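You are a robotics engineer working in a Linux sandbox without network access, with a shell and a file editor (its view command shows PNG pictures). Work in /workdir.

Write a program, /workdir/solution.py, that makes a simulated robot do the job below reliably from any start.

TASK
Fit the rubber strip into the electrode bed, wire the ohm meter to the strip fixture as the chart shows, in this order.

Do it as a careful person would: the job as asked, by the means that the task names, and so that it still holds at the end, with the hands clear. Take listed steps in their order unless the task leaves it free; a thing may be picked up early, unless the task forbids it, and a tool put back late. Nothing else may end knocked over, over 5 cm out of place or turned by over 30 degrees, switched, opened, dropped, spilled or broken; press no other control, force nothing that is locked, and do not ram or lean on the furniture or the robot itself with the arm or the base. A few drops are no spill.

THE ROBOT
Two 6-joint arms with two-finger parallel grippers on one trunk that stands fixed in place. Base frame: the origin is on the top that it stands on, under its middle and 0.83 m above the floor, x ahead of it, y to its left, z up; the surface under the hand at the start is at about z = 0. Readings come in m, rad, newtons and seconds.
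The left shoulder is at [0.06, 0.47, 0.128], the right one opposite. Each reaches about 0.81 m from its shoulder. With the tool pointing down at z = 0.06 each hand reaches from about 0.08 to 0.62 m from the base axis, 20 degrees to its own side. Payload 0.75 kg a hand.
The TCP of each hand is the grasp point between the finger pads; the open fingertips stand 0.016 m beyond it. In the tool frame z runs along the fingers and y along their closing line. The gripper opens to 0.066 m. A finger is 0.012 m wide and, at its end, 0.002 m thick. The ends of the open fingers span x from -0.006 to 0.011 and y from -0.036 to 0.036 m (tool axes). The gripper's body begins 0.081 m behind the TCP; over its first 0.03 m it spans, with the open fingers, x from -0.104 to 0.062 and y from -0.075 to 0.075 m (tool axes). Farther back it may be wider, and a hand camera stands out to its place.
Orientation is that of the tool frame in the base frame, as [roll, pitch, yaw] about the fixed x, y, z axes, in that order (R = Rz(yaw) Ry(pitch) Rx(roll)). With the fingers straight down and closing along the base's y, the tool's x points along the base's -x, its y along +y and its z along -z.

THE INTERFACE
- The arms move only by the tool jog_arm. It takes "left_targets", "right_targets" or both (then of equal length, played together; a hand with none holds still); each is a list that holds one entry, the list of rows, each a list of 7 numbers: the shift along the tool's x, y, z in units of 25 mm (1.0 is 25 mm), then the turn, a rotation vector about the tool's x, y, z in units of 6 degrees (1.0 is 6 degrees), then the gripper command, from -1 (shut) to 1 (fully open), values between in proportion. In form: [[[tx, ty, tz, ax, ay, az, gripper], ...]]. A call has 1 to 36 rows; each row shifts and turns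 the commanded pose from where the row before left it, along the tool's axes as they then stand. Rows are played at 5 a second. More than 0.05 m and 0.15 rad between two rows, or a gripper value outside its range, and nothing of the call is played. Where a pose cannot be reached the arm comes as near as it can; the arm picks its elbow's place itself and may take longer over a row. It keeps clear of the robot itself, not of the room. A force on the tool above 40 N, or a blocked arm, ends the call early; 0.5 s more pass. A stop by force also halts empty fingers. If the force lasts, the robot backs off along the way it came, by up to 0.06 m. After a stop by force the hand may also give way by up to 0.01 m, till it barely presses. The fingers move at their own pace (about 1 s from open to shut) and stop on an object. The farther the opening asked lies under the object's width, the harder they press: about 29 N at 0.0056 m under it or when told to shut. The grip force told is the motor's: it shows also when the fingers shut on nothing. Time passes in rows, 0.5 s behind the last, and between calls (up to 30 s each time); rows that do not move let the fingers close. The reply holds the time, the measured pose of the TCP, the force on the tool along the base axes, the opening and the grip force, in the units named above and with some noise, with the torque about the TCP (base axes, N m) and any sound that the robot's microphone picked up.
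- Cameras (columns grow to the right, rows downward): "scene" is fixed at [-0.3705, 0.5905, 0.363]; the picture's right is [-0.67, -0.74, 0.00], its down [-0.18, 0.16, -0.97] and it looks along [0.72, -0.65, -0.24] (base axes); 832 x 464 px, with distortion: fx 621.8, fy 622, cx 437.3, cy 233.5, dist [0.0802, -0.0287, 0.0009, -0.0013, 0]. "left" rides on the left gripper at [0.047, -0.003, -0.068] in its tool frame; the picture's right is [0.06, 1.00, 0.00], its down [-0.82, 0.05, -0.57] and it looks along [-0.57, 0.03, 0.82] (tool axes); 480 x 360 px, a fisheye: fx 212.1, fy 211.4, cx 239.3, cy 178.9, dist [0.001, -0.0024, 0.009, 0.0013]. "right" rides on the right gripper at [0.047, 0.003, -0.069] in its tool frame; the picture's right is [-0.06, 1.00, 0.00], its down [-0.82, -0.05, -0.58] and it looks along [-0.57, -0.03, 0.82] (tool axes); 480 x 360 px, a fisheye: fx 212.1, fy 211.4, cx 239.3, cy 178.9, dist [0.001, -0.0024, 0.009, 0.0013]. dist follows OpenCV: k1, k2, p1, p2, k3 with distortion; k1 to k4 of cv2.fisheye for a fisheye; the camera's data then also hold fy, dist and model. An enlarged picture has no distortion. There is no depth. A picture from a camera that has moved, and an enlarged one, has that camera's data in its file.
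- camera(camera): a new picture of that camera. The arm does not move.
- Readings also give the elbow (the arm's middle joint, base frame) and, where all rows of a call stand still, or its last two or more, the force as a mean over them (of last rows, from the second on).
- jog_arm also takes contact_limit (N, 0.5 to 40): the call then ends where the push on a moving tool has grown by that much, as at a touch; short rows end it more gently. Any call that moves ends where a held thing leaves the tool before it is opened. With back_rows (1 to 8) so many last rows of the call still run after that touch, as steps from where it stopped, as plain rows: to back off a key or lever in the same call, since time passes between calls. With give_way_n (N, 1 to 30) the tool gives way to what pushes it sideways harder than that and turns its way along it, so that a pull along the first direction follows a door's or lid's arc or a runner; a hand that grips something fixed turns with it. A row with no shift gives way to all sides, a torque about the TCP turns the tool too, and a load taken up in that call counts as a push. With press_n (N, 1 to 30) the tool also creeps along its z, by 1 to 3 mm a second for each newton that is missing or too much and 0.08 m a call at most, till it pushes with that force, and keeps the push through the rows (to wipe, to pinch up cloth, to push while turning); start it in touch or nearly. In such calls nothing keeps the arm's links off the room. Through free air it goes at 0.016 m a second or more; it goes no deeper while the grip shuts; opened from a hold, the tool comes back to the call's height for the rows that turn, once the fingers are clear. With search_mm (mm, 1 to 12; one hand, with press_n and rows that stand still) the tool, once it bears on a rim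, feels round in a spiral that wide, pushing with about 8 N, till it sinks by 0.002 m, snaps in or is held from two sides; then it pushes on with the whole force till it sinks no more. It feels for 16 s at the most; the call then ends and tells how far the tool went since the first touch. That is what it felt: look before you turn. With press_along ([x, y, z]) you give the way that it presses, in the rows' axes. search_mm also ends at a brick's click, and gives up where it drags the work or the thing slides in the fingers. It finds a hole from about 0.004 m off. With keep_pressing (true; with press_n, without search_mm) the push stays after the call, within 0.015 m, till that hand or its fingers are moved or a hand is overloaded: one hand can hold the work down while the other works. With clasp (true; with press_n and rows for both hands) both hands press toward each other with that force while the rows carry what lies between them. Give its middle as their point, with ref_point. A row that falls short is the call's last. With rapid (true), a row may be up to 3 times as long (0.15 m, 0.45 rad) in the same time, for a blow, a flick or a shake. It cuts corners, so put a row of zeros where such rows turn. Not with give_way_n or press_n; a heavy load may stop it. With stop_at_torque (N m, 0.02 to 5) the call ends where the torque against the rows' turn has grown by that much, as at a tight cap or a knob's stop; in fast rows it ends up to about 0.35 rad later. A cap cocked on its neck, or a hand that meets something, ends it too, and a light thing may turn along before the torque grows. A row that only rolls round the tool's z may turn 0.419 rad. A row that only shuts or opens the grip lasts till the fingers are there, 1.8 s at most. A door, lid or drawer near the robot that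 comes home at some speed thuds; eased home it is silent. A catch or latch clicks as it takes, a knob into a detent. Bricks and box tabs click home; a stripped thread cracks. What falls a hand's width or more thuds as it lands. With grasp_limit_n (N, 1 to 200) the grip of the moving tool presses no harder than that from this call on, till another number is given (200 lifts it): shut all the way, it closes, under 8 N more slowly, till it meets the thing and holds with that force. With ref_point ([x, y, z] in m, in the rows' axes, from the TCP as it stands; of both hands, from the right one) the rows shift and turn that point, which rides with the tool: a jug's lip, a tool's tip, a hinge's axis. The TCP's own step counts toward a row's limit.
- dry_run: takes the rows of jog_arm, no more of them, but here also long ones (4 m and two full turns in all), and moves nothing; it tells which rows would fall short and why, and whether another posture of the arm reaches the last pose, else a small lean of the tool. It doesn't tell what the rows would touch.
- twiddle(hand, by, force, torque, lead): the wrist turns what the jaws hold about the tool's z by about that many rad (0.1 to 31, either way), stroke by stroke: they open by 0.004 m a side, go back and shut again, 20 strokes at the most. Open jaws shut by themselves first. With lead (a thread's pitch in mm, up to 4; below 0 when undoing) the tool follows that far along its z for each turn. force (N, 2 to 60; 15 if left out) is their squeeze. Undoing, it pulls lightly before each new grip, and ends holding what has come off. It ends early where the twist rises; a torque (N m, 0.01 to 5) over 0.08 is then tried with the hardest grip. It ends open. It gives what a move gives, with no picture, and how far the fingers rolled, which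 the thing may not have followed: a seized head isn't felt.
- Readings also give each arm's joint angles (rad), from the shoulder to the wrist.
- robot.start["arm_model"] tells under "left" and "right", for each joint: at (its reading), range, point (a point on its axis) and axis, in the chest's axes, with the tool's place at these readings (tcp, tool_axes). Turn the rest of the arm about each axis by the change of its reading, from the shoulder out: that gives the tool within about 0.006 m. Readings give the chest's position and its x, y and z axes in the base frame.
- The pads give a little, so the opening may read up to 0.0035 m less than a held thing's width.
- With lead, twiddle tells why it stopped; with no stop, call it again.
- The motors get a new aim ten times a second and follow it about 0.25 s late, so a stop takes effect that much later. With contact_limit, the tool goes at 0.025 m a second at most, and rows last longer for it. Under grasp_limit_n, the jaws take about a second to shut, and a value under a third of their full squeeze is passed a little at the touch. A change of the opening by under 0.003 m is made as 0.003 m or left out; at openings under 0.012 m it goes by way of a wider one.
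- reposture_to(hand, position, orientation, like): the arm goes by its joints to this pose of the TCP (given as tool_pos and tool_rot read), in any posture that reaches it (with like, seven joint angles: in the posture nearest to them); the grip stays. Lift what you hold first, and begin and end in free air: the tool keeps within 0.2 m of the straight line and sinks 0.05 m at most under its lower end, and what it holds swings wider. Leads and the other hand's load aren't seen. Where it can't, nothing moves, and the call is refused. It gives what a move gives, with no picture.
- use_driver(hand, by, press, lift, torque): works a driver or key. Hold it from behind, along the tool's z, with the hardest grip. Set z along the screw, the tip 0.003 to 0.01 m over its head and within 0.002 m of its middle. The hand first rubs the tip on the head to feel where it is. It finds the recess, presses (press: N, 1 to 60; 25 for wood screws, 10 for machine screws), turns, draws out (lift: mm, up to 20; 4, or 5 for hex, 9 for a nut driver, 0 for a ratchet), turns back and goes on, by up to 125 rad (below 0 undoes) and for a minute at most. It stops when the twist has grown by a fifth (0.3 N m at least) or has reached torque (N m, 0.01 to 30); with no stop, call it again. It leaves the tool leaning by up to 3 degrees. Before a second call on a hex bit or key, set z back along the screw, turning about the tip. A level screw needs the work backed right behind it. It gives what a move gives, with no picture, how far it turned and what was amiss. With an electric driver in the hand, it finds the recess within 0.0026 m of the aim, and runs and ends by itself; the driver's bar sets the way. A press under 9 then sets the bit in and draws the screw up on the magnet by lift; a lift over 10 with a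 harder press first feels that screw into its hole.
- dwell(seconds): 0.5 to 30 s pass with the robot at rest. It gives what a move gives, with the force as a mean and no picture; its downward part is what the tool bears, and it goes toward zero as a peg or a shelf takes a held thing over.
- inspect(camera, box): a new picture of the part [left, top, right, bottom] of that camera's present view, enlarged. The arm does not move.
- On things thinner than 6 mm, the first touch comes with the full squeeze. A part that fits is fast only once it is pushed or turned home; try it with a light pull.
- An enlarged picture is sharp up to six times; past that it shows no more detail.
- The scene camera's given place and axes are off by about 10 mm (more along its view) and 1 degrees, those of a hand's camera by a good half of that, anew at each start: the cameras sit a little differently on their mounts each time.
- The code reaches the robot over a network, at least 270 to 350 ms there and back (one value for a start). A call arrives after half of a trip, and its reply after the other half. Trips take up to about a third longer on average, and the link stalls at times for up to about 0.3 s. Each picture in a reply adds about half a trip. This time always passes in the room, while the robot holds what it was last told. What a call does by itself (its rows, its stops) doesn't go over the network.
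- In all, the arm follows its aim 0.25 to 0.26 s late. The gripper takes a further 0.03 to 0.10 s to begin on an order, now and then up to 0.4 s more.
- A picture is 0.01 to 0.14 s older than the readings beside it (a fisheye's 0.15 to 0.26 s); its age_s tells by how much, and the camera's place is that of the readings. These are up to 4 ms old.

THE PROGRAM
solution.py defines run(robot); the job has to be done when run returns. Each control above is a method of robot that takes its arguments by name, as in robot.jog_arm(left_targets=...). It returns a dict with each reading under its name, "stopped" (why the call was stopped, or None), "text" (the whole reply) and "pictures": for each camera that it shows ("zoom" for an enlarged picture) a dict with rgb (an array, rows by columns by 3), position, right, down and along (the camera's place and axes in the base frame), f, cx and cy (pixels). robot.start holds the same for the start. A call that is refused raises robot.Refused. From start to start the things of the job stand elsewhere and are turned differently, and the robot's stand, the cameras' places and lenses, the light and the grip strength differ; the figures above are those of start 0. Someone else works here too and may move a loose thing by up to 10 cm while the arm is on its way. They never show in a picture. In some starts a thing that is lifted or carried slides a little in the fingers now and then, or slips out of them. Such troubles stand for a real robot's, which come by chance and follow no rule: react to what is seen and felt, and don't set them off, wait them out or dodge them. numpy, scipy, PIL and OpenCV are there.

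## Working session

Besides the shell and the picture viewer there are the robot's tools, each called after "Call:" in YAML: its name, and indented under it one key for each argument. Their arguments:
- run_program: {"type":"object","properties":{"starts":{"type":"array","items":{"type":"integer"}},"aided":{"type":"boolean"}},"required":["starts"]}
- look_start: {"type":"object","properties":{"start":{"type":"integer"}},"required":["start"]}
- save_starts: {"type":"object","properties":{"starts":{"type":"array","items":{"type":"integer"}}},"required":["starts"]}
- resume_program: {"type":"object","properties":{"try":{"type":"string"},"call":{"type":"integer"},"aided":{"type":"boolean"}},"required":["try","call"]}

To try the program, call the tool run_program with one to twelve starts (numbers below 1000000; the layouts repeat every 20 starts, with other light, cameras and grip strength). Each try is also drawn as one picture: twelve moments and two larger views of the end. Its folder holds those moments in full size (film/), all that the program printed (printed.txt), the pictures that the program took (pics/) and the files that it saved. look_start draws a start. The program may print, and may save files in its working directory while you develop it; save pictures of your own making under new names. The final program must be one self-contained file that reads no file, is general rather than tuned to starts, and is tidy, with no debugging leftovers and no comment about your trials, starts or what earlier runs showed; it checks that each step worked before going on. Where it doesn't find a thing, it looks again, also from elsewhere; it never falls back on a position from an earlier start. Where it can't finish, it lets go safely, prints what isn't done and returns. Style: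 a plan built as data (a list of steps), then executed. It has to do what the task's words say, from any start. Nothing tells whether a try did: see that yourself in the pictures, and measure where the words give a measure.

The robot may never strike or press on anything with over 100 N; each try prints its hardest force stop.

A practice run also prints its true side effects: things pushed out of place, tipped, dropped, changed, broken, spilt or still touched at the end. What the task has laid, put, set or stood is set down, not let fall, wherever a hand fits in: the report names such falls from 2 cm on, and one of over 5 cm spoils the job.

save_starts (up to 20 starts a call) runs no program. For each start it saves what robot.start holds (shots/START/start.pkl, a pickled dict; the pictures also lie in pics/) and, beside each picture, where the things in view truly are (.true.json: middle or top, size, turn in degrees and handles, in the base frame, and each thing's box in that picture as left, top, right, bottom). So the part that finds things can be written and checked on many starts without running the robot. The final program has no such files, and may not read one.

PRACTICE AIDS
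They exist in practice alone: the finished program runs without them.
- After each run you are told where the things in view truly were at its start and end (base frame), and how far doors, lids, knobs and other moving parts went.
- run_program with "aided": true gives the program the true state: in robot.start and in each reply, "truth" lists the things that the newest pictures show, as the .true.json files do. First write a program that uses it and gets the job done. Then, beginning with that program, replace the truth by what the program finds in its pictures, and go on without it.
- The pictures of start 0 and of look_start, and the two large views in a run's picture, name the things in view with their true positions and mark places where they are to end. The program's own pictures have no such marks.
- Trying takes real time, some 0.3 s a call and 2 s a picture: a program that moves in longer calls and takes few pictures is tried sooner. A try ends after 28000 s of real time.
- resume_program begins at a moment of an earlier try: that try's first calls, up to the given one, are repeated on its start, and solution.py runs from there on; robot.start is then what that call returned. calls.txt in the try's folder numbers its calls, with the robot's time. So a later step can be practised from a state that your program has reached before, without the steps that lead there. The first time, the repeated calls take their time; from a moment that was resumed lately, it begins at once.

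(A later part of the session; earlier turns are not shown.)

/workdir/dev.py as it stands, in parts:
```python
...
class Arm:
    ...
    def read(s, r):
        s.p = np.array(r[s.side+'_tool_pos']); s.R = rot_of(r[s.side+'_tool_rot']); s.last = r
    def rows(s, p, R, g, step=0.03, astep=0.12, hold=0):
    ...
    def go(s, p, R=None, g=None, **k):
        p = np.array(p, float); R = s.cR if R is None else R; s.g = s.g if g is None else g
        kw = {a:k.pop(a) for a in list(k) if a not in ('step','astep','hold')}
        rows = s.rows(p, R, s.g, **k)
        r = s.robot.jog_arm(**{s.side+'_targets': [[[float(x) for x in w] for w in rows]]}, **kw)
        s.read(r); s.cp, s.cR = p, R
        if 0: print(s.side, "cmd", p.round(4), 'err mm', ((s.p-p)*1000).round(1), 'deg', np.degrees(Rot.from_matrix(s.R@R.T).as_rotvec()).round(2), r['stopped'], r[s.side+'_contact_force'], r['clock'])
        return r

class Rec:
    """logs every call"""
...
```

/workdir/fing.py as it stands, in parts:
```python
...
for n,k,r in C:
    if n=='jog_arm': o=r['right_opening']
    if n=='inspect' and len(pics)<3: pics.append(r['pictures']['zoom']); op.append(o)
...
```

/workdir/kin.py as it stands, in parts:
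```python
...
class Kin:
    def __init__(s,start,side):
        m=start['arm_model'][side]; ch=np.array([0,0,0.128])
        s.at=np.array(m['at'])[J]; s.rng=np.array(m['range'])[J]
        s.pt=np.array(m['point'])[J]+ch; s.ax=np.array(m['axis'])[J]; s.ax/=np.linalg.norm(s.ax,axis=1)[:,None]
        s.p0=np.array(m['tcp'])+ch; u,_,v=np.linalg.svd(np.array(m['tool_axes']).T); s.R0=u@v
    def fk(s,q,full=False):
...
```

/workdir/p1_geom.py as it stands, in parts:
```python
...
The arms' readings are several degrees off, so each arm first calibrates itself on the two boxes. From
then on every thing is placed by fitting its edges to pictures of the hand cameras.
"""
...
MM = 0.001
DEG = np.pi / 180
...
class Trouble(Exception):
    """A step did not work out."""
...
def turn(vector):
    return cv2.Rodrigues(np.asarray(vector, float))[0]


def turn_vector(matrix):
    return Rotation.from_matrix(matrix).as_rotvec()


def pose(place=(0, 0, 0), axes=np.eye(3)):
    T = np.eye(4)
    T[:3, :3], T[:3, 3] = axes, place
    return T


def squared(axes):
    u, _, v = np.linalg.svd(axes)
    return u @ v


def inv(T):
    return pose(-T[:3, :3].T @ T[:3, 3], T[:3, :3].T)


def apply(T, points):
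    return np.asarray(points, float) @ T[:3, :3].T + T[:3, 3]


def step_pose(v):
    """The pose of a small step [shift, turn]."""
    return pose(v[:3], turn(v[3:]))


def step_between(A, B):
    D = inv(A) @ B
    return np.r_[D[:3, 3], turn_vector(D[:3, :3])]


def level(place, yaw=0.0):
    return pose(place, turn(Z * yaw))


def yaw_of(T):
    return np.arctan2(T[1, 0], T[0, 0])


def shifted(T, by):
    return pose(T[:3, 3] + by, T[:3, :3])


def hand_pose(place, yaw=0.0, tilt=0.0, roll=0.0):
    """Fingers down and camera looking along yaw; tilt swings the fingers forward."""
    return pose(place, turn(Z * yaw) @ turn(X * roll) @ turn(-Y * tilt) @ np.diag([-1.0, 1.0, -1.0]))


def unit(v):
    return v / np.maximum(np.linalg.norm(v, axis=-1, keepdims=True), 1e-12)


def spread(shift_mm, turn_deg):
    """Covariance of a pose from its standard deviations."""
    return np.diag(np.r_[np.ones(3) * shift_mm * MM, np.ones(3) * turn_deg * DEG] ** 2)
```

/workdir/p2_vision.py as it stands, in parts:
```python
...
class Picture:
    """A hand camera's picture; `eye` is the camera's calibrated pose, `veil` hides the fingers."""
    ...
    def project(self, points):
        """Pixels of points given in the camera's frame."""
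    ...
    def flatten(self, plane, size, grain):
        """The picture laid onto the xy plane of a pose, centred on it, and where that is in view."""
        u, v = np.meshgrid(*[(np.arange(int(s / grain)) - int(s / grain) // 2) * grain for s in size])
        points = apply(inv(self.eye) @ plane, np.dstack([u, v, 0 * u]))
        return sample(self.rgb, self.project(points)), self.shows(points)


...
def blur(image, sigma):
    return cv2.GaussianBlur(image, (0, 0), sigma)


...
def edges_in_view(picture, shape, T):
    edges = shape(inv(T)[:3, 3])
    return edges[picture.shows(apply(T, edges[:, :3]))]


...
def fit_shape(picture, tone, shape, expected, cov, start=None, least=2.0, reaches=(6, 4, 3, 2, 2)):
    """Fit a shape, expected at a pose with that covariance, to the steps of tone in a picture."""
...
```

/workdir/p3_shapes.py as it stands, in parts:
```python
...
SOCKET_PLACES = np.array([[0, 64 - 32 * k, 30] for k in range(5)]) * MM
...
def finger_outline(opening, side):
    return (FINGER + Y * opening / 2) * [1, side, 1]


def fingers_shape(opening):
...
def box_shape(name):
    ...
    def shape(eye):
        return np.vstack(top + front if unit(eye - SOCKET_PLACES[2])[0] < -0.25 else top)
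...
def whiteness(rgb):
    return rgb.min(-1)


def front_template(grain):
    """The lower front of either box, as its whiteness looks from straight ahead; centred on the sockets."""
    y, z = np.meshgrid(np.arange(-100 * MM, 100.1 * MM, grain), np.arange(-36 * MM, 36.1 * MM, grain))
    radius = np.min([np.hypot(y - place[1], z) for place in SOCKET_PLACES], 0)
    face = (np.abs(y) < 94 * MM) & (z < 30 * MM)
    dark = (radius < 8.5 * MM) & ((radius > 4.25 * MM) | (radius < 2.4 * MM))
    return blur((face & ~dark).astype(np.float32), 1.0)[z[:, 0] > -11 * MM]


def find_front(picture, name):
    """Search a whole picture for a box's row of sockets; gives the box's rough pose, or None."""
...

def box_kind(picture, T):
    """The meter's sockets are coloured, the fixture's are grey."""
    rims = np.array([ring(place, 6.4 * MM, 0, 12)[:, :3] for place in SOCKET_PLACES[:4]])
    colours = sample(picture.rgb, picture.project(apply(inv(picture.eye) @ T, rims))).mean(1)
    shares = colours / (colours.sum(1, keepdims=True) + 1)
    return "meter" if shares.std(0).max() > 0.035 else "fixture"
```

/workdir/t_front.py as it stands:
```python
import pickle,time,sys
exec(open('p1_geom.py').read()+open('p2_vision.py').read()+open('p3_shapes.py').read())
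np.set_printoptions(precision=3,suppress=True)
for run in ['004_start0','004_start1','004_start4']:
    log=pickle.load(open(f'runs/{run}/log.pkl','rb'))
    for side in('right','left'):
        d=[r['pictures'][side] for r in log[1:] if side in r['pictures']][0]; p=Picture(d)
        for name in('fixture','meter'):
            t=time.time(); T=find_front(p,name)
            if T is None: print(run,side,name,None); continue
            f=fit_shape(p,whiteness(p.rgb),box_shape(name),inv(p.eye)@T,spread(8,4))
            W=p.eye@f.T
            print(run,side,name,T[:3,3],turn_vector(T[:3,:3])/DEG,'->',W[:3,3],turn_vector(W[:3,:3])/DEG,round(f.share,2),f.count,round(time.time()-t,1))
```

```bash
cd /workdir; python3 - <<'E'
s=open('p3_shapes.py').read()
a=s.index('def front_template'); b=s.index('def box_kind')
s=s[:a]+'''def sockets_template(grain):
    """The row of sockets of either box, as its whiteness looks from straight ahead."""
    y, z = np.meshgrid(np.arange(-54, 55) * grain, np.arange(-9, 10) * grain)
    radius = np.min([np.hypot(y - place[1], z) for place in SOCKET_PLACES], 0)
    dark = (radius < 8.5 * MM) & ((radius > 4.25 * MM) | (radius < 2.4 * MM))
    return blur(1 - dark.astype(np.float32), 1.0)


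def find_box(picture, name):
    """Search a whole picture for a box by its row of sockets; gives its pose in the camera's frame, or None."""
    grain = 1.5 * MM
    template = sockets_template(grain)
    origin = picture.eye[:3, 3]
    sight = np.array([0.2, 0, SOCKET_PLACES[2, 2] - origin[2]])
    guesses = []
    for scale in 1.05 ** np.arange(-9, 8):
        for roll in np.arange(-9, 10, 3) * DEG:
            plane = pose(origin + scale * sight, turn(X * roll) @ np.array([-Y, -Z, X]).T)
            flat, seen = picture.flatten(plane, (0.6, 0.24), grain)
            match = cv2.matchTemplate(blur(whiteness(flat), 0.8) * seen, template, cv2.TM_CCOEFF_NORMED)
            for _ in range(2):
                _, score, _, corner = cv2.minMaxLoc(match)
                match[:, max(0, corner[0] - 90):corner[0] + 90] = 0
                pixel = np.add(corner, np.array(template.shape[::-1]) // 2) - np.array(seen.shape[::-1]) // 2
                T = plane @ pose(np.r_[pixel * grain, 0], np.array([Z, -X, -Y]).T) @ pose(-SOCKET_PLACES[2])
                if score > 0.45 and box_kind(picture, T) == name:
                    guesses.append((score, inv(picture.eye) @ T))
    fits = [fit_shape(picture, whiteness(picture.rgb), box_shape(name), T, spread(6, 4))
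            for _, T in sorted(guesses, key=lambda guess: -guess[0])[:4]]
    best = max(fits, key=lambda fit: fit.count, default=None)
    return best.T if best and best.share > 0.6 and best.count > 150 else None


'''+s[b:]
open('p3_shapes.py','w').write(s)
s=open('t_front.py').read()
s=s.replace("T=find_front(p,name)","T=find_box(p,name); T=None if T is None else p.eye@T")
open('t_front.py','w').write(s)
E
python3 t_front.py
```

```text
004_start0 right fixture [ 0.359 -0.063 -0.001] [-4.368 -1.41   5.366] -> [ 0.359 -0.063 -0.001] [-4.224 -1.331  5.492] 0.71 303 2.4
004_start0 right meter [ 0.338  0.155 -0.017] [-4.08  -1.872  5.316] -> [ 0.341  0.158 -0.02 ] [-3.388 -1.384  6.166] 0.7 214 2.2
004_start0 left fixture [ 0.394 -0.068  0.042] [-4.884 -4.497  4.955] -> [ 0.394 -0.067  0.042] [-4.851 -4.614  5.063] 0.74 315 2.3
004_start0 left meter [0.374 0.152 0.024] [-4.56  -4.821  5.586] -> [0.374 0.152 0.024] [-4.376 -4.95   5.8  ] 0.89 270 2.2
004_start1 right fixture [ 0.268 -0.145 -0.035] [-1.384  6.981 -4.155] -> [ 0.268 -0.145 -0.035] [-1.451  7.106 -4.212] 0.81 347 2.1
004_start1 right meter [ 0.288  0.079 -0.046] [-0.026  7.743 -3.119] -> [ 0.287  0.078 -0.045] [-0.315  7.74  -3.418] 0.74 226 2.2
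004_start1 left fixture [ 0.283 -0.137  0.015] [-1.918 -1.558 -1.477] -> [ 0.284 -0.139  0.014] [-2.314 -1.455 -1.91 ] 0.71 305 2.2
004_start1 left meter [0.291 0.081 0.005] [-2.071 -1.263 -1.596] -> [0.291 0.081 0.005] [-2.121 -1.275 -1.647] 0.9 274 2.2
004_start4 right fixture [ 0.333 -0.05  -0.01 ] [ 2.779  1.425 -1.389] -> [ 0.333 -0.049 -0.01 ] [ 2.779  1.396 -1.4  ] 0.77 329 2.2
004_start4 right meter [ 0.34   0.173 -0.002] [ 3.561  1.702 -0.901] -> [ 0.341  0.174 -0.002] [ 3.751  1.865 -0.673] 0.72 218 2.0
004_start4 left fixture [ 0.336 -0.072  0.017] [ 0.016 -2.101 -2.019] -> [ 0.338 -0.075  0.015] [-0.512 -1.94  -2.599] 0.69 295 2.3
004_start4 left meter [0.348 0.145 0.014] [-0.152 -1.624 -2.174] -> [0.348 0.145 0.014] [-0.204 -1.644 -2.23 ] 0.84 254 2.2
```

```bash
cd /workdir; cat > p4_arm.py <<'E'
# ---------------------------------------------------------------- arms

JOINTS = [0, 1, 3, 4, 5, 6]  # the readings' third joint is fixed
FULL_OPENING = 0.066


class Chain:
    """An arm's kinematics as its motors know it."""

    def __init__(self, start, side):
        model, chest = start["arm_model"][side], np.array(start["chest position"])
        self.zero = np.array(model["at"])[JOINTS]
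        self.low, self.high = np.array(model["range"])[JOINTS].T
        self.points = np.array(model["point"])[JOINTS] + chest
        self.axes = unit(np.array(model["axis"])[JOINTS])
        self.tool = pose(model["tcp"] + chest, squared(np.array(model["tool_axes"]).T))

    def forward(self, joints):
        """The tool's pose, and its Jacobian in the base's axes."""
        T, points, axes = np.eye(4), [], []
        for point, axis, angle in zip(self.points, self.axes, joints - self.zero):
            points.append(apply(T, point))
            axes.append(T[:3, :3] @ axis)
            R = turn(axis * angle)
            T = T @ pose(point - R @ point, R)
        T = T @ self.tool
        return T, np.c_[np.cross(axes, T[:3, 3] - points), axes].T

    def solve(self, goal, joints):
        for _ in range(60):
            T, jacobian = self.forward(joints)
            miss = np.r_[goal[:3, 3] - T[:3, 3], turn_vector(goal[:3, :3] @ T[:3, :3].T)]
            if np.abs(miss).max() < 1e-5:
                return joints
            step = np.linalg.solve(jacobian.T @ jacobian + 1e-6 * np.eye(6), jacobian.T @ miss)
            joints = joints + step * min(1.0, 0.3 / np.abs(step).max())
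        raise Trouble("a pose is out of reach")


def read_pose(reply, side):
    return pose(reply[side + "_tool_pos"], Rotation.from_euler("xyz", reply[side + "_tool_rot"]).as_matrix())


class Arm:
    """One arm. Its poses are true ones: `errors` holds what its readings are off by."""

    # joint offsets, shift of the arm's foot, shift and turn of the camera on its mount
    ERRORS = np.r_[np.array([1, 0.6, 1, 4, 4, 5]) * DEG, [5 * MM] * 3, [2 * MM] * 3, [0.5 * DEG] * 3]
    LAG = np.array([2.0, 12.0, 5.5, 5.0, 4.0, 2.0]) * 1e-3  # friction holds each joint this far behind its aim

    def __init__(self, start, side):
        self.side, self.sign = side, 1 if side == "left" else -1
        self.chain = Chain(start, side)
        self.lens = Picture(start["pictures"][side])
        self.read_mount = inv(read_pose(start, side)) @ self.lens.read_eye
        self.mount = self.read_mount
        self.errors = np.zeros(len(self.ERRORS))
        self.note(start)
        self.aim, self.grip = read_pose(start, side), 1.0
        self.slack = np.zeros(6)  # the aim that would leave each joint just where it is, less its reading

    def note(self, reply):
        seed = np.array(reply[self.side + "_joint angles"])[JOINTS]
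        self.joints = self.chain.solve(read_pose(reply, self.side), seed)
        self.opening = reply[self.side + "_opening"]
        self.force = np.array(reply[self.side + "_contact_force"])

    def eye_at(self, joints, errors):
        flange = shifted(self.chain.forward(joints + errors[:6])[0], errors[6:9])
        return flange @ self.mount @ step_pose(errors[9:])

    def tool_at(self, joints):
        return self.eye_at(joints, self.errors) @ inv(self.mount)

    @property
    def tool(self):
        return self.tool_at(self.joints)

    def joints_for(self, tool, seed):
        flange = tool @ self.mount @ inv(step_pose(self.errors[9:])) @ inv(self.mount)
        return self.chain.solve(shifted(flange, -self.errors[6:9]), seed + self.errors[:6]) - self.errors[:6]

    def set_opening(self, opening):
        self.grip = float(np.clip(2 * opening / FULL_OPENING - 1, -1, 1))

    def route(self, goals, pace):
        """The joints, row by row, along straight lines through these poses; pace is a row's length."""
        path, T = [self.joints], self.tool
        for goal in goals:
            swing = turn_vector(T[:3, :3].T @ goal[:3, :3])
            shift = goal[:3, 3] - T[:3, 3]
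            count = int(max(np.linalg.norm(shift) / pace, np.linalg.norm(swing) / min(0.11, 6 * pace))) + 1
            for share in np.arange(1, count + 1) / count:
                between = pose(T[:3, 3] + share * shift, T[:3, :3] @ turn(share * swing))
                path.append(self.joints_for(between, path[-1]))
            T = goal
        return np.array(path)

    def aims_for(self, path):
        """What to ask of the motors so that, in spite of friction, the joints follow a path."""
        aims, lead = [], np.zeros(6)
        for before, joints in zip(path, path[1:]):
            moving = np.abs(joints - before) > 4e-4
            lead = np.where(moving, np.sign(joints - before), lead)
            aims.append(joints + self.slack + lead * self.LAG)
        return aims

    def rows_to(self, aims):
        rows = []
        for joints in aims:
            step = step_between(self.aim, self.chain.forward(joints)[0])
            count = int(max(np.linalg.norm(step[:3]) / 0.048, np.linalg.norm(step[3:]) / 0.145)) + 1
            start = self.aim
            for k in range(1, count + 1):
                part = step_between(self.aim, start @ step_pose(step * k / count))
                rows.append([*map(float, part[:3] / 0.025), *map(float, part[3:] / (6 * DEG)), self.grip])
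                self.aim = self.aim @ step_pose(part)
        return rows

    def still_rows(self, count):
        return [[0.0] * 6 + [self.grip]] * count

    def learn_slack(self, path):
        """Update the slack from where a free move along this path came to rest."""
        behind = self.chain.solve(self.aim, self.joints) - self.joints
        moved, last = self.joints - path[0], path[-1] - path[max(0, len(path) - 3)]
        sliding = (np.abs(moved) > 1.5e-3) & (np.abs(last) > 4e-4)
        gain = np.clip(0.4 + np.abs(path[-1] - path[0]).max() * 3, 0.4, 1.0)
        self.slack = np.where(sliding, self.slack + gain * (behind - np.sign(last) * self.LAG - self.slack),
                              self.slack + 0.7 * (np.clip(self.slack, behind - self.LAG, behind + self.LAG) - self.slack))

    def lose_aim(self):
        """After a stop or a push the robot aims at about where the tool stands."""
        self.aim = self.chain.forward(self.joints + self.slack)[0]

    def veil(self):
        """For each finger, three planes through the camera that bound its outline."""
        planes = []
        for side in (1, -1):
            corners = apply(inv(self.mount), finger_outline(self.opening, side))
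            normals = unit(np.cross(corners[:-1], corners[1:]))
            within = corners[[0, 3]].mean(0)
            planes.append(-normals * np.sign(normals @ within)[:, None])
        return np.array(planes)


class Rig:
    """Both arms, their cameras, and what is known of the arms' errors and of the boxes' places."""

    VIEW_NOISE = spread(0.7, 0.25)  # what the error model leaves unexplained in a camera's pose

    def __init__(self, robot):
        self.robot = robot
        self.left, self.right = self.arms = [Arm(robot.start, side) for side in ("left", "right")]
        self.boxes = {"fixture": np.zeros(4), "meter": np.zeros(4)}  # x, y, z, yaw
        box_spread = [0.1, 0.1, 0.3 * MM, 20 * DEG]
        self.cov = np.diag(np.r_[Arm.ERRORS, Arm.ERRORS, box_spread, box_spread] ** 2)

    # ---- moving

    def note(self, reply):
        for arm in self.arms:
            arm.note(reply)
        return reply

    def play(self, rows, **options):
        """Play rows, given per arm, in as few calls as they fit in; ends at a stop."""
        length = max(map(len, rows.values()))
        rows = {arm: own + arm.still_rows(length - len(own)) for arm, own in rows.items()}
        for first in range(0, length, 36):
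            targets = {arm.side + "_targets": [own[first:first + 36]] for arm, own in rows.items()}
            reply = self.note(self.robot.jog_arm(**targets, **options))
            if reply["stopped"]:
                for arm in rows:
                    arm.lose_aim()
                break
        return reply

    def move(self, goals, pace=0.03, rest=0, free=True, **options):
        """Move arms together, each through its list of poses."""
        paths = {arm: arm.route(poses, pace) for arm, poses in goals.items()}
        rows = {arm: arm.rows_to(arm.aims_for(path)) + arm.still_rows(rest) for arm, path in paths.items()}
        reply = self.play(rows, **options)
        if free and not reply["stopped"]:
            for arm, path in paths.items():
                arm.learn_slack(path)
        return reply

    def settle(self, goals, within=0.8 * MM, tries=8, point=(0, 0, 0)):
        """Correct until a point of each hand is that near to its place; tells whether it got there."""
        for attempt in range(tries + 1):
            off = {arm: [goal] for arm, goal in goals.items()
                   if np.linalg.norm(apply(goal, point) - apply(arm.tool, point)) > within
                   or np.linalg.norm(step_between(goal, arm.tool)[3:]) > 1.2 * DEG}
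            if not off or attempt == tries:
                return not off
            self.move(off, pace=0.015, rest=1)

    def set_jaws(self, openings, rows=4, **options):
        for arm, opening in openings.items():
            arm.set_opening(opening)
        return self.play({arm: arm.still_rows(rows) for arm in openings}, **options)

    # ---- looking

    def look(self, arm, points=None, margin=8):
        """A picture from this hand; enlarged on these points if any are given."""
        if points is None:
            data = self.robot.camera(camera=arm.side)["pictures"][arm.side]
        else:
            uv = arm.lens.project(apply(inv(arm.tool @ arm.mount), points))
            size = np.array([arm.lens.width, arm.lens.height])
            half = np.clip(np.ptp(uv, axis=0).max() / 2 + margin, 40, 150)
            middle = np.clip((uv.min(0) + uv.max(0)) / 2, half, size - half)
            box = [int(v) for v in np.r_[middle - half, middle + half]]
            data = self.robot.inspect(camera=arm.side, box=box)["pictures"]["zoom"]
        picture = Picture(data)
        picture.joints = arm.joints = arm.chain.solve(picture.read_eye @ inv(arm.read_mount), arm.joints)
        picture.eye = arm.eye_at(picture.joints, arm.errors)
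        picture.veil = arm.veil()
        return picture

    def box(self, name):
        return level(self.boxes[name][:3], self.boxes[name][3])

    def expect_box(self, arm, picture, name):
        """Where a box should lie in the camera's frame, and how that depends on all that is estimated."""
        def seen(errors, box):
            return inv(arm.eye_at(picture.joints, errors)) @ level(box[:3], box[3])
        count, box = len(Arm.ERRORS), self.boxes[name]
        T, jacobian = seen(arm.errors, box), np.zeros((6, len(self.cov)))
        for k, nudge in enumerate(1e-5 * np.eye(count)):
            jacobian[:, self.arms.index(arm) * count + k] = step_between(T, seen(arm.errors + nudge, box)) / 1e-5
        for k, nudge in enumerate(1e-5 * np.eye(4)):
            column = 2 * count + 4 * list(self.boxes).index(name) + k
            jacobian[:, column] = step_between(T, seen(arm.errors, box + nudge)) / 1e-5
        return T, jacobian, jacobian @ self.cov @ jacobian.T + self.VIEW_NOISE

    def correct(self, picture, arm, step, jacobian, cov, remaining):
        """A Kalman update from a fit that moved an expected pose by step and left that covariance."""
        gain = self.cov @ jacobian.T @ np.linalg.inv(cov)
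        change = gain @ step
        self.cov = self.cov - gain @ (cov - remaining) @ gain.T
        count = len(Arm.ERRORS)
        for k, each in enumerate(self.arms):
            each.errors = each.errors + change[k * count:(k + 1) * count]
        for k, name in enumerate(self.boxes):
            self.boxes[name] = self.boxes[name] + change[2 * count + 4 * k:][:4]
        picture.eye = arm.eye_at(picture.joints, arm.errors)

    def first_sight(self, arm, picture, name, T):
        """Take in a box that was found, at T in the camera's frame, with nothing to go by."""
        if not self.boxes[name].any():
            found = picture.eye @ T
            self.boxes[name] = np.r_[found[:2, 3], 0, yaw_of(found)]
        expected, jacobian, cov = self.expect_box(arm, picture, name)
        remaining = np.linalg.inv(np.linalg.inv(cov) + np.linalg.inv(spread(2, 1)))
        step = remaining @ np.linalg.solve(spread(2, 1), step_between(expected, T))
        self.correct(picture, arm, step, jacobian, cov, remaining)

    def sight(self, arm, picture, name, least_share=0.5, shape=None):
        """Fit a known box in a picture and learn from it; gives its pose as this picture shows it, or None."""
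        expected, jacobian, cov = self.expect_box(arm, picture, name)
        fit = fit_shape(picture, whiteness(picture.rgb), shape or box_shape(name), expected, cov)
        if fit.share < least_share or fit.count < 25:
            return None
        self.correct(picture, arm, step_between(expected, fit.T), jacobian, cov, fit.cov)
        return picture.eye @ fit.T

    def find_fingers(self, arm):
        """Measure where the camera sits relative to the fingers."""
        outline = np.vstack([finger_outline(arm.opening, side) for side in (1, -1)])
        picture = self.look(arm, apply(arm.tool, outline), margin=22)
        picture.veil = picture.veil[:0]
        fit = fit_shape(picture, picture.rgb.mean(-1), fingers_shape(arm.opening), inv(arm.read_mount),
                        spread(5, 0.6))
        if fit.share > 0.75:
            arm.mount = inv(fit.T)
        return fit.share > 0.75


E
cat > build.sh <<'E'
#!/bin/bash
cd /workdir; cat p[0-9]_*.py > main.py
E
chmod +x build.sh
cat > dbg.py <<'E'
"""practice wrapper: logs every call and draws every fit"""
import sys, pickle, os, time, cv2, numpy as np
sys.path.insert(0,'/workdir')
import main as M
from dev import Rec
np.set_printoptions(precision=2,suppress=True,linewidth=200)
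LOG=None; NF=[0]; CLOCK=[0,0]
def log(*a):
    global LOG
    if LOG is None: LOG=open('log.txt','w')
    print(f'[{CLOCK[1]} {CLOCK[0]:.0f}s]',*a,file=LOG,flush=True)
def overlay(pic,shape,T,text='',sc=1):
    im=pic.rgb[...,::-1].astype(np.uint8); im=cv2.resize(im,None,fx=sc,fy=sc,interpolation=cv2.INTER_CUBIC)
    E=M.edges_in_view(pic,shape,T)
    for u in pic.project(M.apply(T,E[:,:3])): cv2.circle(im,tuple(int(v) for v in ((u+.5)*sc-.5)*16),14,(255,0,255),-1,cv2.LINE_AA,4)
    im=im[::-1,::-1].copy(); cv2.putText(im,text,(25,14),0,.45,(0,255,0),1); return im
_fit=M.fit_shape
def fit_shape(pic,tone,shape,expected,cov,*a,**k):
    f=_fit(pic,tone,shape,expected,cov,*a,**k); NF[0]+=1
    os.makedirs('fits',exist_ok=True); name=shape.__qualname__.split('.')[0]; d=M.step_between(expected,f.T)
    cv2.imwrite(f'fits/{NF[0]:03d}_{name}.jpg',overlay(pic,shape,f.T,f'{NF[0]} c{CLOCK[1]} {f.share:.2f} {f.count}'))
    log(f'  fit {NF[0]} {name} share {f.share:.2f} n {f.count} d',d[:3]*1000,d[3:]/M.DEG,'sd',np.sqrt(np.diag(f.cov))[:3]*1000,np.sqrt(np.diag(f.cov))[3:]/M.DEG)
    return f
class Rec2(Rec):
    def __getattr__(s,n):
        fn=Rec.__getattr__(s,n)
        def call(**k):
            r=fn(**k); CLOCK[1]+=1; CLOCK[0]=r.get('clock',CLOCK[0]); s.last=r
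            if 'truth' in r: s.truth=r['truth']
            extra=[l for l in r['text'].split('\n') if n not in('camera','inspect') and not l.startswith(('clock','left_','right_','chest','left joints','right joints'))]
            if extra or r.get('stopped'): log('  !',n,r.get('stopped'),extra)
            return r
        return call
def hook(robot):
    M.fit_shape=fit_shape; r=Rec2(robot); r.truth=robot.start.get('truth'); return r
E
cat > solution.py <<'E'
import sys; sys.path.insert(0,'/workdir')
from dbg import *
from main import *
def calibrate(rig):
    L,R=rig.arms
    rig.move({L:[hand_pose([.22,.18,.2],0,42*DEG)],R:[hand_pose([.22,-.08,.2],0,42*DEG)]},rest=1)
    for arm,name in((R,'fixture'),(L,'meter')):
        assert rig.find_fingers(arm)
        log(arm.side,'mount',step_between(arm.read_mount,arm.mount)*1000)
        pic=rig.look(arm); T=find_box(pic,name); rig.first_sight(arm,pic,name,T); rig.sight(arm,pic,name)
    for off,yaw,tilt,roll in (([-.07,0,.12],0,40,0),([-.07,.09,.13],-40,35,0),([-.07,.01,.17],20,5,0),([-.06,.02,.14],0,30,-25)):
        goals={arm:[hand_pose(apply(rig.box(name),np.array(off)*[1,arm.sign,1]),yaw*DEG*arm.sign,tilt*DEG,roll*DEG*arm.sign)] for arm,name in((R,'fixture'),(L,'meter'))}
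        rig.move(goals,rest=2)
        for arm,name in((R,'fixture'),(L,'meter')):
            d,h,H=BOX_SIZE[name]
            pic=rig.look(arm,apply(rig.box(name),[[0,h,0],[0,-h,0],[0,h,H],[0,-h,H],[d/2,0,H]]))
            rig.sight(arm,pic,name); log(arm.side,arm.errors[:6]/DEG,arm.errors[6:12]*1000,arm.errors[12:]/DEG,rig.boxes[name]*1000)
def run(robot):
    robot=hook(robot); rig=Rig(robot); L,R=rig.arms
    calibrate(rig)
    log([t for t in robot.start['truth'] if 'bed' in t['name']])
    pickle.dump({k:v for k,v in rig.__dict__.items() if k!='robot'},open('rig.pkl','wb'))
    rng=np.random.default_rng(0)
    G={arm:hand_pose(apply(rig.box(name),[-.06,0,.06]),0,20*DEG) for arm,name in((R,'fixture'),(L,'meter'))}
    rig.move({a:[shifted(g,[-.02,0,.04]),g] for a,g in G.items()})
    for k in range(6):
        g={a:shifted(T,rng.normal(size=3)*.005) for a,T in G.items()}
        for i in range(5):
            rig.move({a:[T] for a,T in g.items()},pace=.015,rest=1)
            log(k,i,*[(a.tool[:3,3]-T[:3,3])*1000 for a,T in g.items()],*[a.slack*1000 for a in g])
    rig.move({a:[shifted(g,[-.02,0,.1])] for a,g in G.items()})
    if abs(robot.start['pictures']['scene']['position'][2]-.363)<.002:
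        L.set_opening(0.026)
        for yaw in(-42,48):
            rig.move({L:[hand_pose([.33,.15,.16],yaw*DEG)]},rest=4)
            robot.inspect(camera='scene',box=[210,60,410,260])
E
./build.sh
```

```text
(no output)
```

Call:
run_program:
  starts: [0,1,6]
  aided: true

```text
start 0: the program ran to its end; ended at 78 s after 53 calls; force stops 0; side effects: none; picture: runs/006_start0/film.png
truly, at the start (base frame, m): rubber strip middle [0.389, -0.297, 0.019], turned -96.0 degrees; electrode bed top [0.387, -0.06, 0.067], turned -90.0 degrees; blue lead middle [0.146, 0.066, 0.011]; blue plug middle [0.165, 0.304, 0.014], turned -5.0 degrees; blue plug middle [0.127, -0.172, 0.014], turned -5.0 degrees; red lead middle [0.178, 0.064, 0.011]; red plug middle [0.197, 0.302, 0.014], turned -5.0 degrees; red plug middle [0.159, -0.175, 0.014], turned -5.0 degrees; green lead middle [0.21, 0.061, 0.011]; green plug middle [0.228, 0.299, 0.014], turned -5.0 degrees; green plug middle [0.191, -0.177, 0.014], turned -5.0 degrees; black lead middle [0.242, 0.059, 0.011]; black plug middle [0.26, 0.297, 0.014], turned -5.0 degrees; black plug middle [0.223, -0.18, 0.014], turned -5.0 degrees; yellow lead middle [0.273, 0.056, 0.011]; yellow plug middle [0.292, 0.294, 0.014], turned -5.0 degrees
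truly, at the end (base frame, m): rubber strip middle [0.389, -0.297, 0.019], turned -96.0 degrees; electrode bed top [0.387, -0.06, 0.067], turned -90.0 degrees; blue lead middle [0.146, 0.066, 0.011]; blue plug middle [0.165, 0.304, 0.014], turned -5.0 degrees; red lead middle [0.178, 0.064, 0.011]; red plug middle [0.197, 0.302, 0.014], turned -5.0 degrees; red plug middle [0.159, -0.175, 0.014], turned -5.0 degrees; green lead middle [0.21, 0.061, 0.011]; green plug middle [0.228, 0.299, 0.014], turned -5.0 degrees; green plug middle [0.191, -0.177, 0.014], turned -5.0 degrees; black lead middle [0.242, 0.059, 0.011]; black plug middle [0.26, 0.297, 0.014], turned -5.0 degrees; black plug middle [0.223, -0.18, 0.014], turned -5.0 degrees; yellow lead middle [0.273, 0.056, 0.011]; yellow plug middle [0.292, 0.294, 0.014], turned -5.0 degrees; yellow plug middle [0.255, -0.182, 0.014], turned -5.0 degrees

start 1: the program ran to its end; ended at 67 s after 49 calls; force stops 0; side effects: none; picture: runs/006_start1/film.png
truly, at the start (base frame, m): rubber strip middle [0.322, -0.347, 0.019], turned -102.0 degrees; electrode bed top [0.337, -0.11, 0.067], turned -90.0 degrees; blue lead middle [0.114, 0.076, 0.011]; blue plug middle [0.133, 0.315, 0.014], turned -5.0 degrees; blue plug middle [0.095, -0.162, 0.014], turned -5.0 degrees; red lead middle [0.146, 0.074, 0.011]; red plug middle [0.165, 0.312, 0.014], turned -5.0 degrees; red plug middle [0.127, -0.164, 0.014], turned -5.0 degrees; green lead middle [0.178, 0.071, 0.011]; green plug middle [0.197, 0.31, 0.014], turned -5.0 degrees; green plug middle [0.159, -0.167, 0.014], turned -5.0 degrees; black lead middle [0.21, 0.069, 0.011]; black plug middle [0.229, 0.307, 0.014], turned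 -5.0 degrees; black plug middle [0.191, -0.169, 0.014], turned -5.0 degrees; yellow lead middle [0.242, 0.066, 0.011]; yellow plug middle [0.261, 0.304, 0.014], turned -5.0 degrees
truly, at the end (base frame, m): rubber strip middle [0.322, -0.347, 0.019], turned -102.0 degrees; electrode bed top [0.337, -0.11, 0.067], turned -90.0 degrees; blue lead middle [0.114, 0.076, 0.011]; blue plug middle [0.133, 0.315, 0.014], turned -5.0 degrees; blue plug middle [0.095, -0.162, 0.014], turned -5.0 degrees; red lead middle [0.146, 0.074, 0.011]; red plug middle [0.165, 0.312, 0.014], turned -5.0 degrees; red plug middle [0.127, -0.164, 0.014], turned -5.0 degrees; green lead middle [0.178, 0.071, 0.011]; green plug middle [0.197, 0.31, 0.014], turned -5.0 degrees; green plug middle [0.159, -0.167, 0.014], turned -5.0 degrees; black lead middle [0.21, 0.069, 0.011]; black plug middle [0.229, 0.307, 0.014], turned -5.0 degrees; black plug middle [0.191, -0.169, 0.014], turned -5.0 degrees; yellow lead middle [0.242, 0.066, 0.011]; yellow plug middle [0.261, 0.304, 0.014], turned -5.0 degrees

start 6: the program ran to its end; ended at 70 s after 49 calls; force stops 0; side effects: none; picture: runs/006_start6/film.png
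truly, at the start (base frame, m): rubber strip middle [0.39, -0.401, 0.019], turned -113.0 degrees; electrode bed top [0.387, -0.16, 0.067], turned -90.0 degrees; blue lead middle [0.145, 0.016, 0.011]; blue plug middle [0.153, 0.255, 0.014], turned -2.0 degrees; blue plug middle [0.137, -0.222, 0.014], turned -2.0 degrees; red lead middle [0.177, 0.015, 0.011]; red plug middle [0.185, 0.254, 0.014], turned -2.0 degrees; red plug middle [0.169, -0.224, 0.014], turned -2.0 degrees; green lead middle [0.209, 0.014, 0.011]; green plug middle [0.217, 0.253, 0.014], turned -2.0 degrees; green plug middle [0.201, -0.225, 0.014], turned -2.0 degrees; black lead middle [0.241, 0.013, 0.011]; black plug middle [0.249, 0.252, 0.014], turned -2.0 degrees; black plug middle [0.233, -0.226, 0.014], turned -2.0 degrees; yellow lead middle [0.273, 0.012, 0.011]; yellow plug middle [0.281, 0.251, 0.014], turned -2.0 degrees
truly, at the end (base frame, m): rubber strip middle [0.39, -0.401, 0.019], turned -113.0 degrees; electrode bed top [0.387, -0.16, 0.067], turned -90.0 degrees; blue lead middle [0.145, 0.016, 0.011]; blue plug middle [0.153, 0.255, 0.014], turned -2.0 degrees; blue plug middle [0.137, -0.222, 0.014], turned -2.0 degrees; red lead middle [0.177, 0.015, 0.011]; red plug middle [0.185, 0.254, 0.014], turned -2.0 degrees; red plug middle [0.169, -0.224, 0.014], turned -2.0 degrees; green lead middle [0.209, 0.014, 0.011]; green plug middle [0.217, 0.253, 0.014], turned -2.0 degrees; green plug middle [0.201, -0.225, 0.014], turned -2.0 degrees; black lead middle [0.241, 0.013, 0.011]; black plug middle [0.249, 0.252, 0.014], turned -2.0 degrees; black plug middle [0.233, -0.226, 0.014], turned -2.0 degrees; yellow lead middle [0.273, 0.012, 0.011]; yellow plug middle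 [0.281, 0.251, 0.014], turned -2.0 degrees
```

```bash
cd /workdir; cut -c1-200 runs/006_start1/log.txt; for s in 0 6; do grep -E "mount|left|right|bed" runs/006_start$s/log.txt | cut -c1-200; done
```

```text
[2 2s]   fit 1 fingers_shape share 0.96 n 81 d [ 7.88 -2.87  3.89] [ 0.17 -0.04 -0.22] sd [0.08 0.17 0.19] [0.41 0.47 0.2 ]
[2 2s] right mount [3.28 8.62 1.23 0.84 0.21 4.82]
[3 2s]   fit 2 box_shape share 0.81 n 335 d [-0.98 -3.78 -2.55] [-6.24  6.7  -4.11] sd [0.49 0.2  0.42] [0.3  0.46 0.25]
[3 2s]   fit 3 box_shape share 0.81 n 336 d [-0.97 -2.32 -3.14] [-3.27  6.81 -3.95] sd [0.49 0.2  0.42] [0.3  0.45 0.25]
[3 2s]   fit 4 box_shape share 0.82 n 337 d [-0.98 -5.03 -1.66] [-9.2   6.59 -4.27] sd [0.49 0.2  0.42] [0.3  0.46 0.25]
[3 2s]   fit 5 box_shape share 0.81 n 335 d [-7.3  -0.18  6.49] [-6.26  6.67 -4.13] sd [0.49 0.2  0.42] [0.3  0.46 0.25]
[3 2s]   fit 6 box_shape share 0.81 n 335 d [1.2  0.6  2.07] [-0.17  0.43 -0.05] sd [0.45 0.2  0.4 ] [0.29 0.4  0.24]
[4 2s]   fit 7 fingers_shape share 1.00 n 84 d [ 5.33 -4.68 -2.2 ] [-0.37  0.01  0.76] sd [0.08 0.18 0.16] [0.41 0.46 0.22]
[4 2s] left mount [  4.23   3.27   5.01   0.23   2.33 -14.55]
[5 2s]   fit 8 box_shape share 0.88 n 266 d [ 3.69 -3.23 -3.05] [-2.43 -1.57 -0.92] sd [0.55 0.5  0.75] [0.53 0.37 0.42]
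[5 2s]   fit 9 box_shape share 0.87 n 265 d [ 3.79 -1.17 -2.14] [ 0.45 -1.5  -1.04] sd [0.55 0.49 0.74] [0.53 0.37 0.42]
[5 2s]   fit 10 box_shape share 0.87 n 265 d [-3.52  1.04  5.3 ] [-2.64 -1.5  -1.09] sd [0.54 0.48 0.73] [0.52 0.37 0.42]
[5 2s]   fit 11 box_shape share 0.88 n 267 d [ 10.54  -7.48 -11.03] [-2.21 -1.66 -0.74] sd [0.57 0.52 0.77] [0.54 0.37 0.43]
[5 2s]   fit 12 box_shape share 0.88 n 266 d [ 0.29 -0.58  0.03] [-0.29  0.03 -0.17] sd [0.48 0.41 0.63] [0.43 0.33 0.35]
[7 12s]   fit 13 box_shape share 0.88 n 362 d [2.5  0.9  1.56] [ 0.06  0.08 -0.12] sd [0.2  0.08 0.13] [0.13 0.2  0.15]
[7 12s] right [-0.15  0.15  0.67 -7.38 -0.75  1.2 ] [-0.11 -0.01 -0.68 -0.07 -0.02  0.14] [-0.03 -0.06 -0.03] [ 315.15 -127.73    0.    -44.35]
[8 12s]   fit 14 box_shape share 0.96 n 267 d [ 1.1   0.67 -0.1 ] [-0.12 -0.24 -0.1 ] sd [0.25 0.1  0.19] [0.19 0.27 0.22]
[8 12s] left [-0.    0.13  0.13  1.85  1.77 -1.3 ] [ 0.02 -0.04 -0.06  0.02 -0.08  0.01] [0.17 0.18 0.14] [288.44 103.23   0.    -1.46]
[10 16s]   fit 15 box_shape share 0.92 n 383 d [0.51 0.19 0.43] [ 0.22 -0.13 -0.08] sd [0.16 0.15 0.13] [0.08 0.12 0.08]
[10 16s] right [-0.14  0.22  0.63 -7.45 -0.63  1.26] [-0.11 -0.01 -0.41  0.05  0.    0.36] [ 0.06 -0.    0.01] [ 315.47 -127.73    0.    -45.17]
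[11 16s]   fit 16 box_shape share 0.95 n 277 d [ 2.55 -0.37  2.48] [-0.46 -0.73 -0.47] sd [0.21 0.3  0.27] [0.13 0.21 0.13]
[11 16s] left [-0.    0.27  0.48  1.8   2.14 -0.66] [ 0.02 -0.05  2.24 -0.48  0.37  0.61] [ 0.31 -0.09 -0.04] [289.67 106.05  -0.01   2.5 ]
[13 21s]   fit 17 box_shape share 0.99 n 341 d [-0.04  1.03  0.57] [ 0.15  0.09 -0.01] sd [0.15 0.09 0.19] [0.16 0.16 0.1 ]
[13 21s] right [-0.14  0.32  0.6  -7.53 -0.65  1.47] [-0.12 -0.01 -0.23  0.15  0.14  0.87] [ 0.04 -0.06 -0.03] [ 316.36 -127.52    0.    -48.32]
[14 21s]   fit 18 box_shape share 0.96 n 276 d [-0.41  1.17  0.13] [ 0.07  0.26 -0.05] sd [0.19 0.13 0.27] [0.25 0.17 0.15]
[14 21s] left [ 0.02  0.31  0.42  1.77  2.15 -0.95] [ 0.02 -0.05  2.2  -0.24 -0.04  0.38] [ 0.28 -0.22 -0.13] [289.19 105.57  -0.01  -3.86]
[16 25s]   fit 19 box_shape share 0.94 n 389 d [-0.33 -0.48  0.1 ] [0.04 0.02 0.07] sd [0.16 0.08 0.15] [0.13 0.17 0.11]
[16 25s] right [-0.12  0.37  0.51 -7.53 -0.59  1.45] [-0.12 -0.01 -0.14  0.14 -0.09  0.95] [ 0.03 -0.04 -0.02] [ 316.33 -127.32    0.    -47.8 ]
[17 25s]   fit 20 box_shape share 0.98 n 284 d [-0.3   0.2   0.46] [-0.06  0.02 -0.1 ] sd [0.2  0.12 0.21] [0.17 0.18 0.15]
[17 25s] left [ 0.05  0.36  0.4   1.79  2.19 -0.97] [ 0.02 -0.05  2.28  0.03 -0.05  0.33] [ 0.24 -0.26 -0.18] [288.88 105.76  -0.01  -5.05]
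[17 25s] [{'name': 'electrode bed', 'top': [0.337, -0.11, 0.067], 'size': [0.102, 0.022], 'yaw': -90.0}]
[19 29s] 0 0 [-0.08 -0.79  0.55] [-1.38  0.54 -1.1 ] [-0.72 -8.18  1.93 12.27 -6.01 -6.51] [-2.14 -0.53 -2.62  3.42 -2.54 -4.56]
[20 30s] 0 1 [ 0.16  0.14 -0.84] [ 1.16 -0.02 -0.18] [-0.4  -8.99  1.77 12.27 -5.02 -5.19] [-1.5  -1.01 -2.62  6.05 -1.29 -5.28]
[21 32s] 0 2 [-0.49 -0.02  1.43] [-1.41  0.06 -0.73] [-0.24 -7.    1.77 12.27 -5.07 -6.05] [-1.86 -1.19 -3.32  3.36 -1.05 -4.83]
[22 33s] 0 3 [-0.71  0.34 -0.97] [1.33 0.05 0.71] [-0.24 -7.91  1.73 11.48 -5.07 -5.66] [-1.06 -1.19 -3.02  4.87 -1.05 -4.28]
[23 34s] 0 4 [0.38 0.17 0.01] [ 0.05 -0.43 -0.07] [-0.27 -8.16  1.73 12.42 -4.73 -4.25] [-1.45 -1.71 -2.19  5.7  -1.05 -6.43]
[24 35s] 1 0 [-0.61  0.21 -0.67] [ 0.04 -0.58  0.89] [-1.34 -8.31  0.43 13.78 -2.96 -5.94] [-1.25 -1.23 -1.19  5.7  -1.05 -2.75]
[25 37s] 1 1 [-1.06 -0.   -1.04] [0.59 0.15 0.1 ] [-1.   -8.31  0.08 10.29 -2.26 -6.97] [-0.82 -0.49 -1.98  7.08  0.04 -3.58]
[26 38s] 1 2 [0.44 0.03 0.88] [-1.03  0.48 -1.12] [-1.   -8.94  1.9  11.22 -5.26 -6.63] [-1.92 -1.49 -2.47  7.24 -1.01 -5.31]
[27 39s] 1 3 [-0.19  0.42  0.09] [ 0.22  0.13 -0.27] [-1.28 -8.94  1.77 11.03 -4.39 -8.69] [-1.21 -2.22 -1.96  7.24 -1.42 -5.19]
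[28 40s] 1 4 [-0.21 -0.43 -0.07] [ 0.71 -0.77  1.26] [-1.28 -7.59  1.77 12.   -2.5  -8.84] [-1.26 -1.16 -1.96  9.13 -0.15 -5.19]
[29 42s] 2 0 [ 0.19 -0.04  0.36] [-1.32  0.63 -1.32] [-1.06 -6.87  1.41 12.33 -2.04 -9.15] [-0.94 -2.11 -1.59  4.77 -2.11 -3.3 ]
[30 43s] 2 1 [-0.46 -0.71 -0.3 ] [-0.15 -0.53  0.39] [-1.06 -6.43  0.56 10.79 -2.56 -8.33] [-2.33 -1.99 -1.59  7.74 -1.83 -6.56]
[31 44s] 2 2 [1.14 0.24 0.35] [-0.03  0.79 -0.27] [-0.79 -6.37  0.39 13.61 -1.62 -8.17] [-0.59 -1.99 -2.05  3.6  -1.83 -4.72]
[32 45s] 2 3 [ 0.09  0.42 -0.18] [ 0.76 -0.18  0.38] [-0.79 -6.37  0.39 12.89 -0.47 -8.17] [ 0.28 -1.41 -2.05  3.54 -1.83 -3.57]
[33 47s] 2 4 [ 0.54 -0.44  0.21] [ 0.32 -0.54  0.48] [-0.45 -6.61  0.98 13.78 -1.66 -7.2 ] [-0.35 -1.41 -2.05  3.75 -1.77 -5.9 ]
[34 48s] 3 0 [-0.39 -0.23 -1.34] [ 0.01 -0.02 -0.06] [-0.72 -9.33  2.56 12.55 -4.38 -9.22] [ 0.27 -2.43 -0.13  1.35 -4.1  -3.88]
[35 49s] 3 1 [0.32 0.07 0.57] [ 0.5  -0.91  1.06] [-0.25 -8.79  2.72 11.8  -4.24 -7.99] [ 0.27 -1.83  0.4   2.25 -3.25 -3.41]
[36 50s] 3 2 [ 0.51 -0.08  0.61] [-0.43  0.72 -0.84] [ 0.25 -7.73  2.72 12.49 -4.24 -8.42] [ 0.27 -2.23 -0.24  2.07 -3.7  -5.96]
[37 52s] 3 3 [-0.07 -0.15  0.03] [ 0.39 -0.51  0.77] [ 1.   -7.24  2.72 11.3  -4.   -8.57] [ 0.27 -1.42 -0.38  2.07 -2.51 -2.28]
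[38 53s] 3 4 [ 0.09 -0.32 -0.65] [-0.52 -0.5  -0.19] [ 1.86 -7.24  2.72 10.81 -4.   -8.57] [ 0.27 -1.59 -0.38  1.38 -1.46 -2.44]
[39 54s] 4 0 [-0.56  0.76 -0.75] [-0.14 -0.58  0.02] [ 0.63 -8.55  3.16 11.82 -3.72 -8.06] [-2.05 -3.31  1.25  5.78 -4.07 -5.49]
[40 55s] 4 1 [-0.77 -0.25 -0.24] [-0.71  0.08 -0.48] [-0.98 -8.15  2.05 13.38 -3.14 -8.59] [-2.44 -3.42  0.82  4.97 -3.82 -5.75]
[41 56s] 4 2 [-0.76 -0.36 -0.87] [1.33 0.18 0.58] [-0.72 -9.28  3.02 10.35 -5.12 -7.14] [-2.18 -3.42  0.32  8.   -3.38 -7.23]
[42 58s] 4 3 [0.29 0.4  0.21] [-1.39  0.96 -1.13] [-1.44 -9.08  2.48 13.11 -3.92 -8.  ] [-1.86 -3.73 -0.5   4.1  -4.37 -5.29]
[43 59s] 4 4 [-0.17 -0.49 -0.96] [ 0.11 -0.23  0.49] [ -1.77  -9.69   1.27  13.8   -3.7  -10.4 ] [-1.86 -3.35 -0.5   5.02 -4.29 -4.51]
[44 60s] 5 0 [-0.37  0.42  0.64] [ 0.08 -0.52  1.02] [-0.59 -9.2   2.68  8.8  -4.48 -7.  ] [-2.26 -1.43 -1.94  7.59 -1.6  -6.37]
[45 61s] 5 1 [ 0.94 -0.25 -0.79] [-0.81  0.06  0.18] [ 0.98 -9.15  1.03 10.21 -1.25 -7.37] [-2.26 -0.48 -3.13  5.58 -0.89 -6.5 ]
[46 63s] 5 2 [-0.65 -0.95  0.16] [ 1.12  0.3  -0.61] [ 1.07 -9.15  0.68  8.54 -2.95 -8.45] [-2.26 -1.41 -3.1   7.48 -0.63 -6.5 ]
[47 64s] 5 3 [0.57 0.7  0.98] [-1.08  0.84  0.21] [ 1.07 -8.7   1.41 10.43 -3.04 -7.01] [-1.23 -0.34 -3.1   3.31 -0.63 -5.49]
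[48 65s] 5 4 [-0.68 -1.01 -1.58] [0.31 0.18 0.28] [ 0.22 -8.7  -0.82 11.37 -3.04 -7.96] [-1.12 -0.24 -3.1   3.91 -1.68 -6.32]
[2 2s] right mount [ 6.68  4.58 -9.1  -0.07  0.11  7.31]
[4 2s] left mount [ 3.84 -2.27  4.69 -2.93 -0.78 16.7 ]
[7 13s] right [0.06 0.11 0.45 1.36 0.23 6.16] [ 0.01  0.    3.1   0.21  0.4  -0.06] [ 0.16 -0.03  0.04] [343.   -54.64  -0.01  10.84]
[8 13s] left [ 0.01  0.7  -0.01  4.26 -2.31 -6.81] [ 0.07  0.03  4.53  0.13  0.54 -0.19] [0.4  0.04 0.1 ] [353.41 150.22  -0.02   4.24]
[10 17s] right [0.08 0.07 0.64 1.56 0.8  6.83] [ 0.01  0.01  3.69 -0.03  0.57  0.37] [0.03 0.17 0.2 ] [343.22 -58.57  -0.01  -3.41]
[11 17s] left [-0.    0.72  0.13  4.26 -2.29 -6.69] [ 0.07  0.02  5.18  0.35  0.7  -0.  ] [0.39 0.03 0.08] [353.55 151.61  -0.02   3.59]
[13 22s] right [0.19 0.07 0.31 1.67 1.05 6.37] [0.02 0.01 1.95 0.46 0.97 0.56] [0.15 0.36 0.3 ] [342.2  -56.29  -0.01   4.04]
[14 22s] left [-0.46  0.69  0.05  4.4  -2.21 -7.27] [ 0.07  0.02  3.9   0.11  1.05 -1.02] [ 0.31 -0.22 -0.07] [354.47 152.93  -0.01   0.74]
[16 26s] right [0.2  0.04 0.47 1.68 0.97 6.49] [0.02 0.01 2.31 0.03 1.09 0.46] [0.12 0.32 0.3 ] [341.86 -57.33  -0.01   2.6 ]
[17 26s] left [-0.73  0.8  -0.21  4.44 -2.01 -7.5 ] [ 0.07  0.02  3.28  0.16  0.91 -0.86] [ 0.28 -0.33 -0.15] [356.12 153.41  -0.01   2.48]
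[17 26s] [{'name': 'electrode bed', 'top': [0.387, -0.06, 0.067], 'size': [0.102, 0.022], 'yaw': -90.0}]
[2 2s] right mount [ 7.02 -2.39 -8.8   1.24 -1.81 -2.78]
[4 2s] left mount [ 2.9  -0.35 -3.55 -0.62  0.68  4.93]
[7 13s] right [ 0.03  0.03  0.87 -6.69  1.38 -3.41] [-0.11  0.04  0.9   0.    0.38  0.04] [ 0.06 -0.03 -0.06] [ 354.5  -179.2    -0.    -35.91]
[8 13s] left [ 0.    0.26 -0.51  5.05 -0.69  2.42] [ 0.06  0.01  3.27 -0.12  0.52 -0.12] [0.2  0.03 0.  ] [344.45  50.28  -0.01   1.12]
[10 17s] right [-0.    0.26  0.74 -7.    1.44 -3.12] [-0.11  0.04  1.57  0.08  0.22 -0.67] [ 0.32 -0.02 -0.06] [ 354.59 -178.61   -0.01  -39.68]
[11 17s] left [ 0.02  0.31 -0.23  4.77 -0.35  2.75] [0.06 0.01 4.68 0.2  0.79 0.04] [ 0.53 -0.28 -0.24] [345.04  52.79  -0.02  -0.75]
[13 22s] right [-0.    0.4   0.68 -7.03  1.41 -2.98] [-0.11  0.04  1.11  0.65  0.99 -0.34] [ 0.29 -0.04 -0.12] [ 355.21 -177.82   -0.    -41.08]
[14 22s] left [ 0.01  0.33 -0.02  4.56 -0.74  2.77] [0.06 0.01 4.43 0.26 1.74 0.3 ] [ 0.53 -0.22 -0.21] [345.68  52.12  -0.02  -4.66]
[16 26s] right [-0.02  0.44  0.64 -7.03  1.45 -2.99] [-0.11  0.04  1.14  0.48  0.89 -0.4 ] [ 0.27 -0.03 -0.1 ] [ 355.18 -178.09   -0.    -41.13]
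[17 26s] left [ 0.1   0.43 -0.38  4.63 -0.41  2.48] [ 0.06  0.01  3.45 -0.2   1.51  0.39] [ 0.5  -0.38 -0.29] [345.13  50.29  -0.01 -10.05]
[17 26s] [{'name': 'electrode bed', 'top': [0.387, -0.16, 0.067], 'size': [0.102, 0.022], 'yaw': -90.0}]
```

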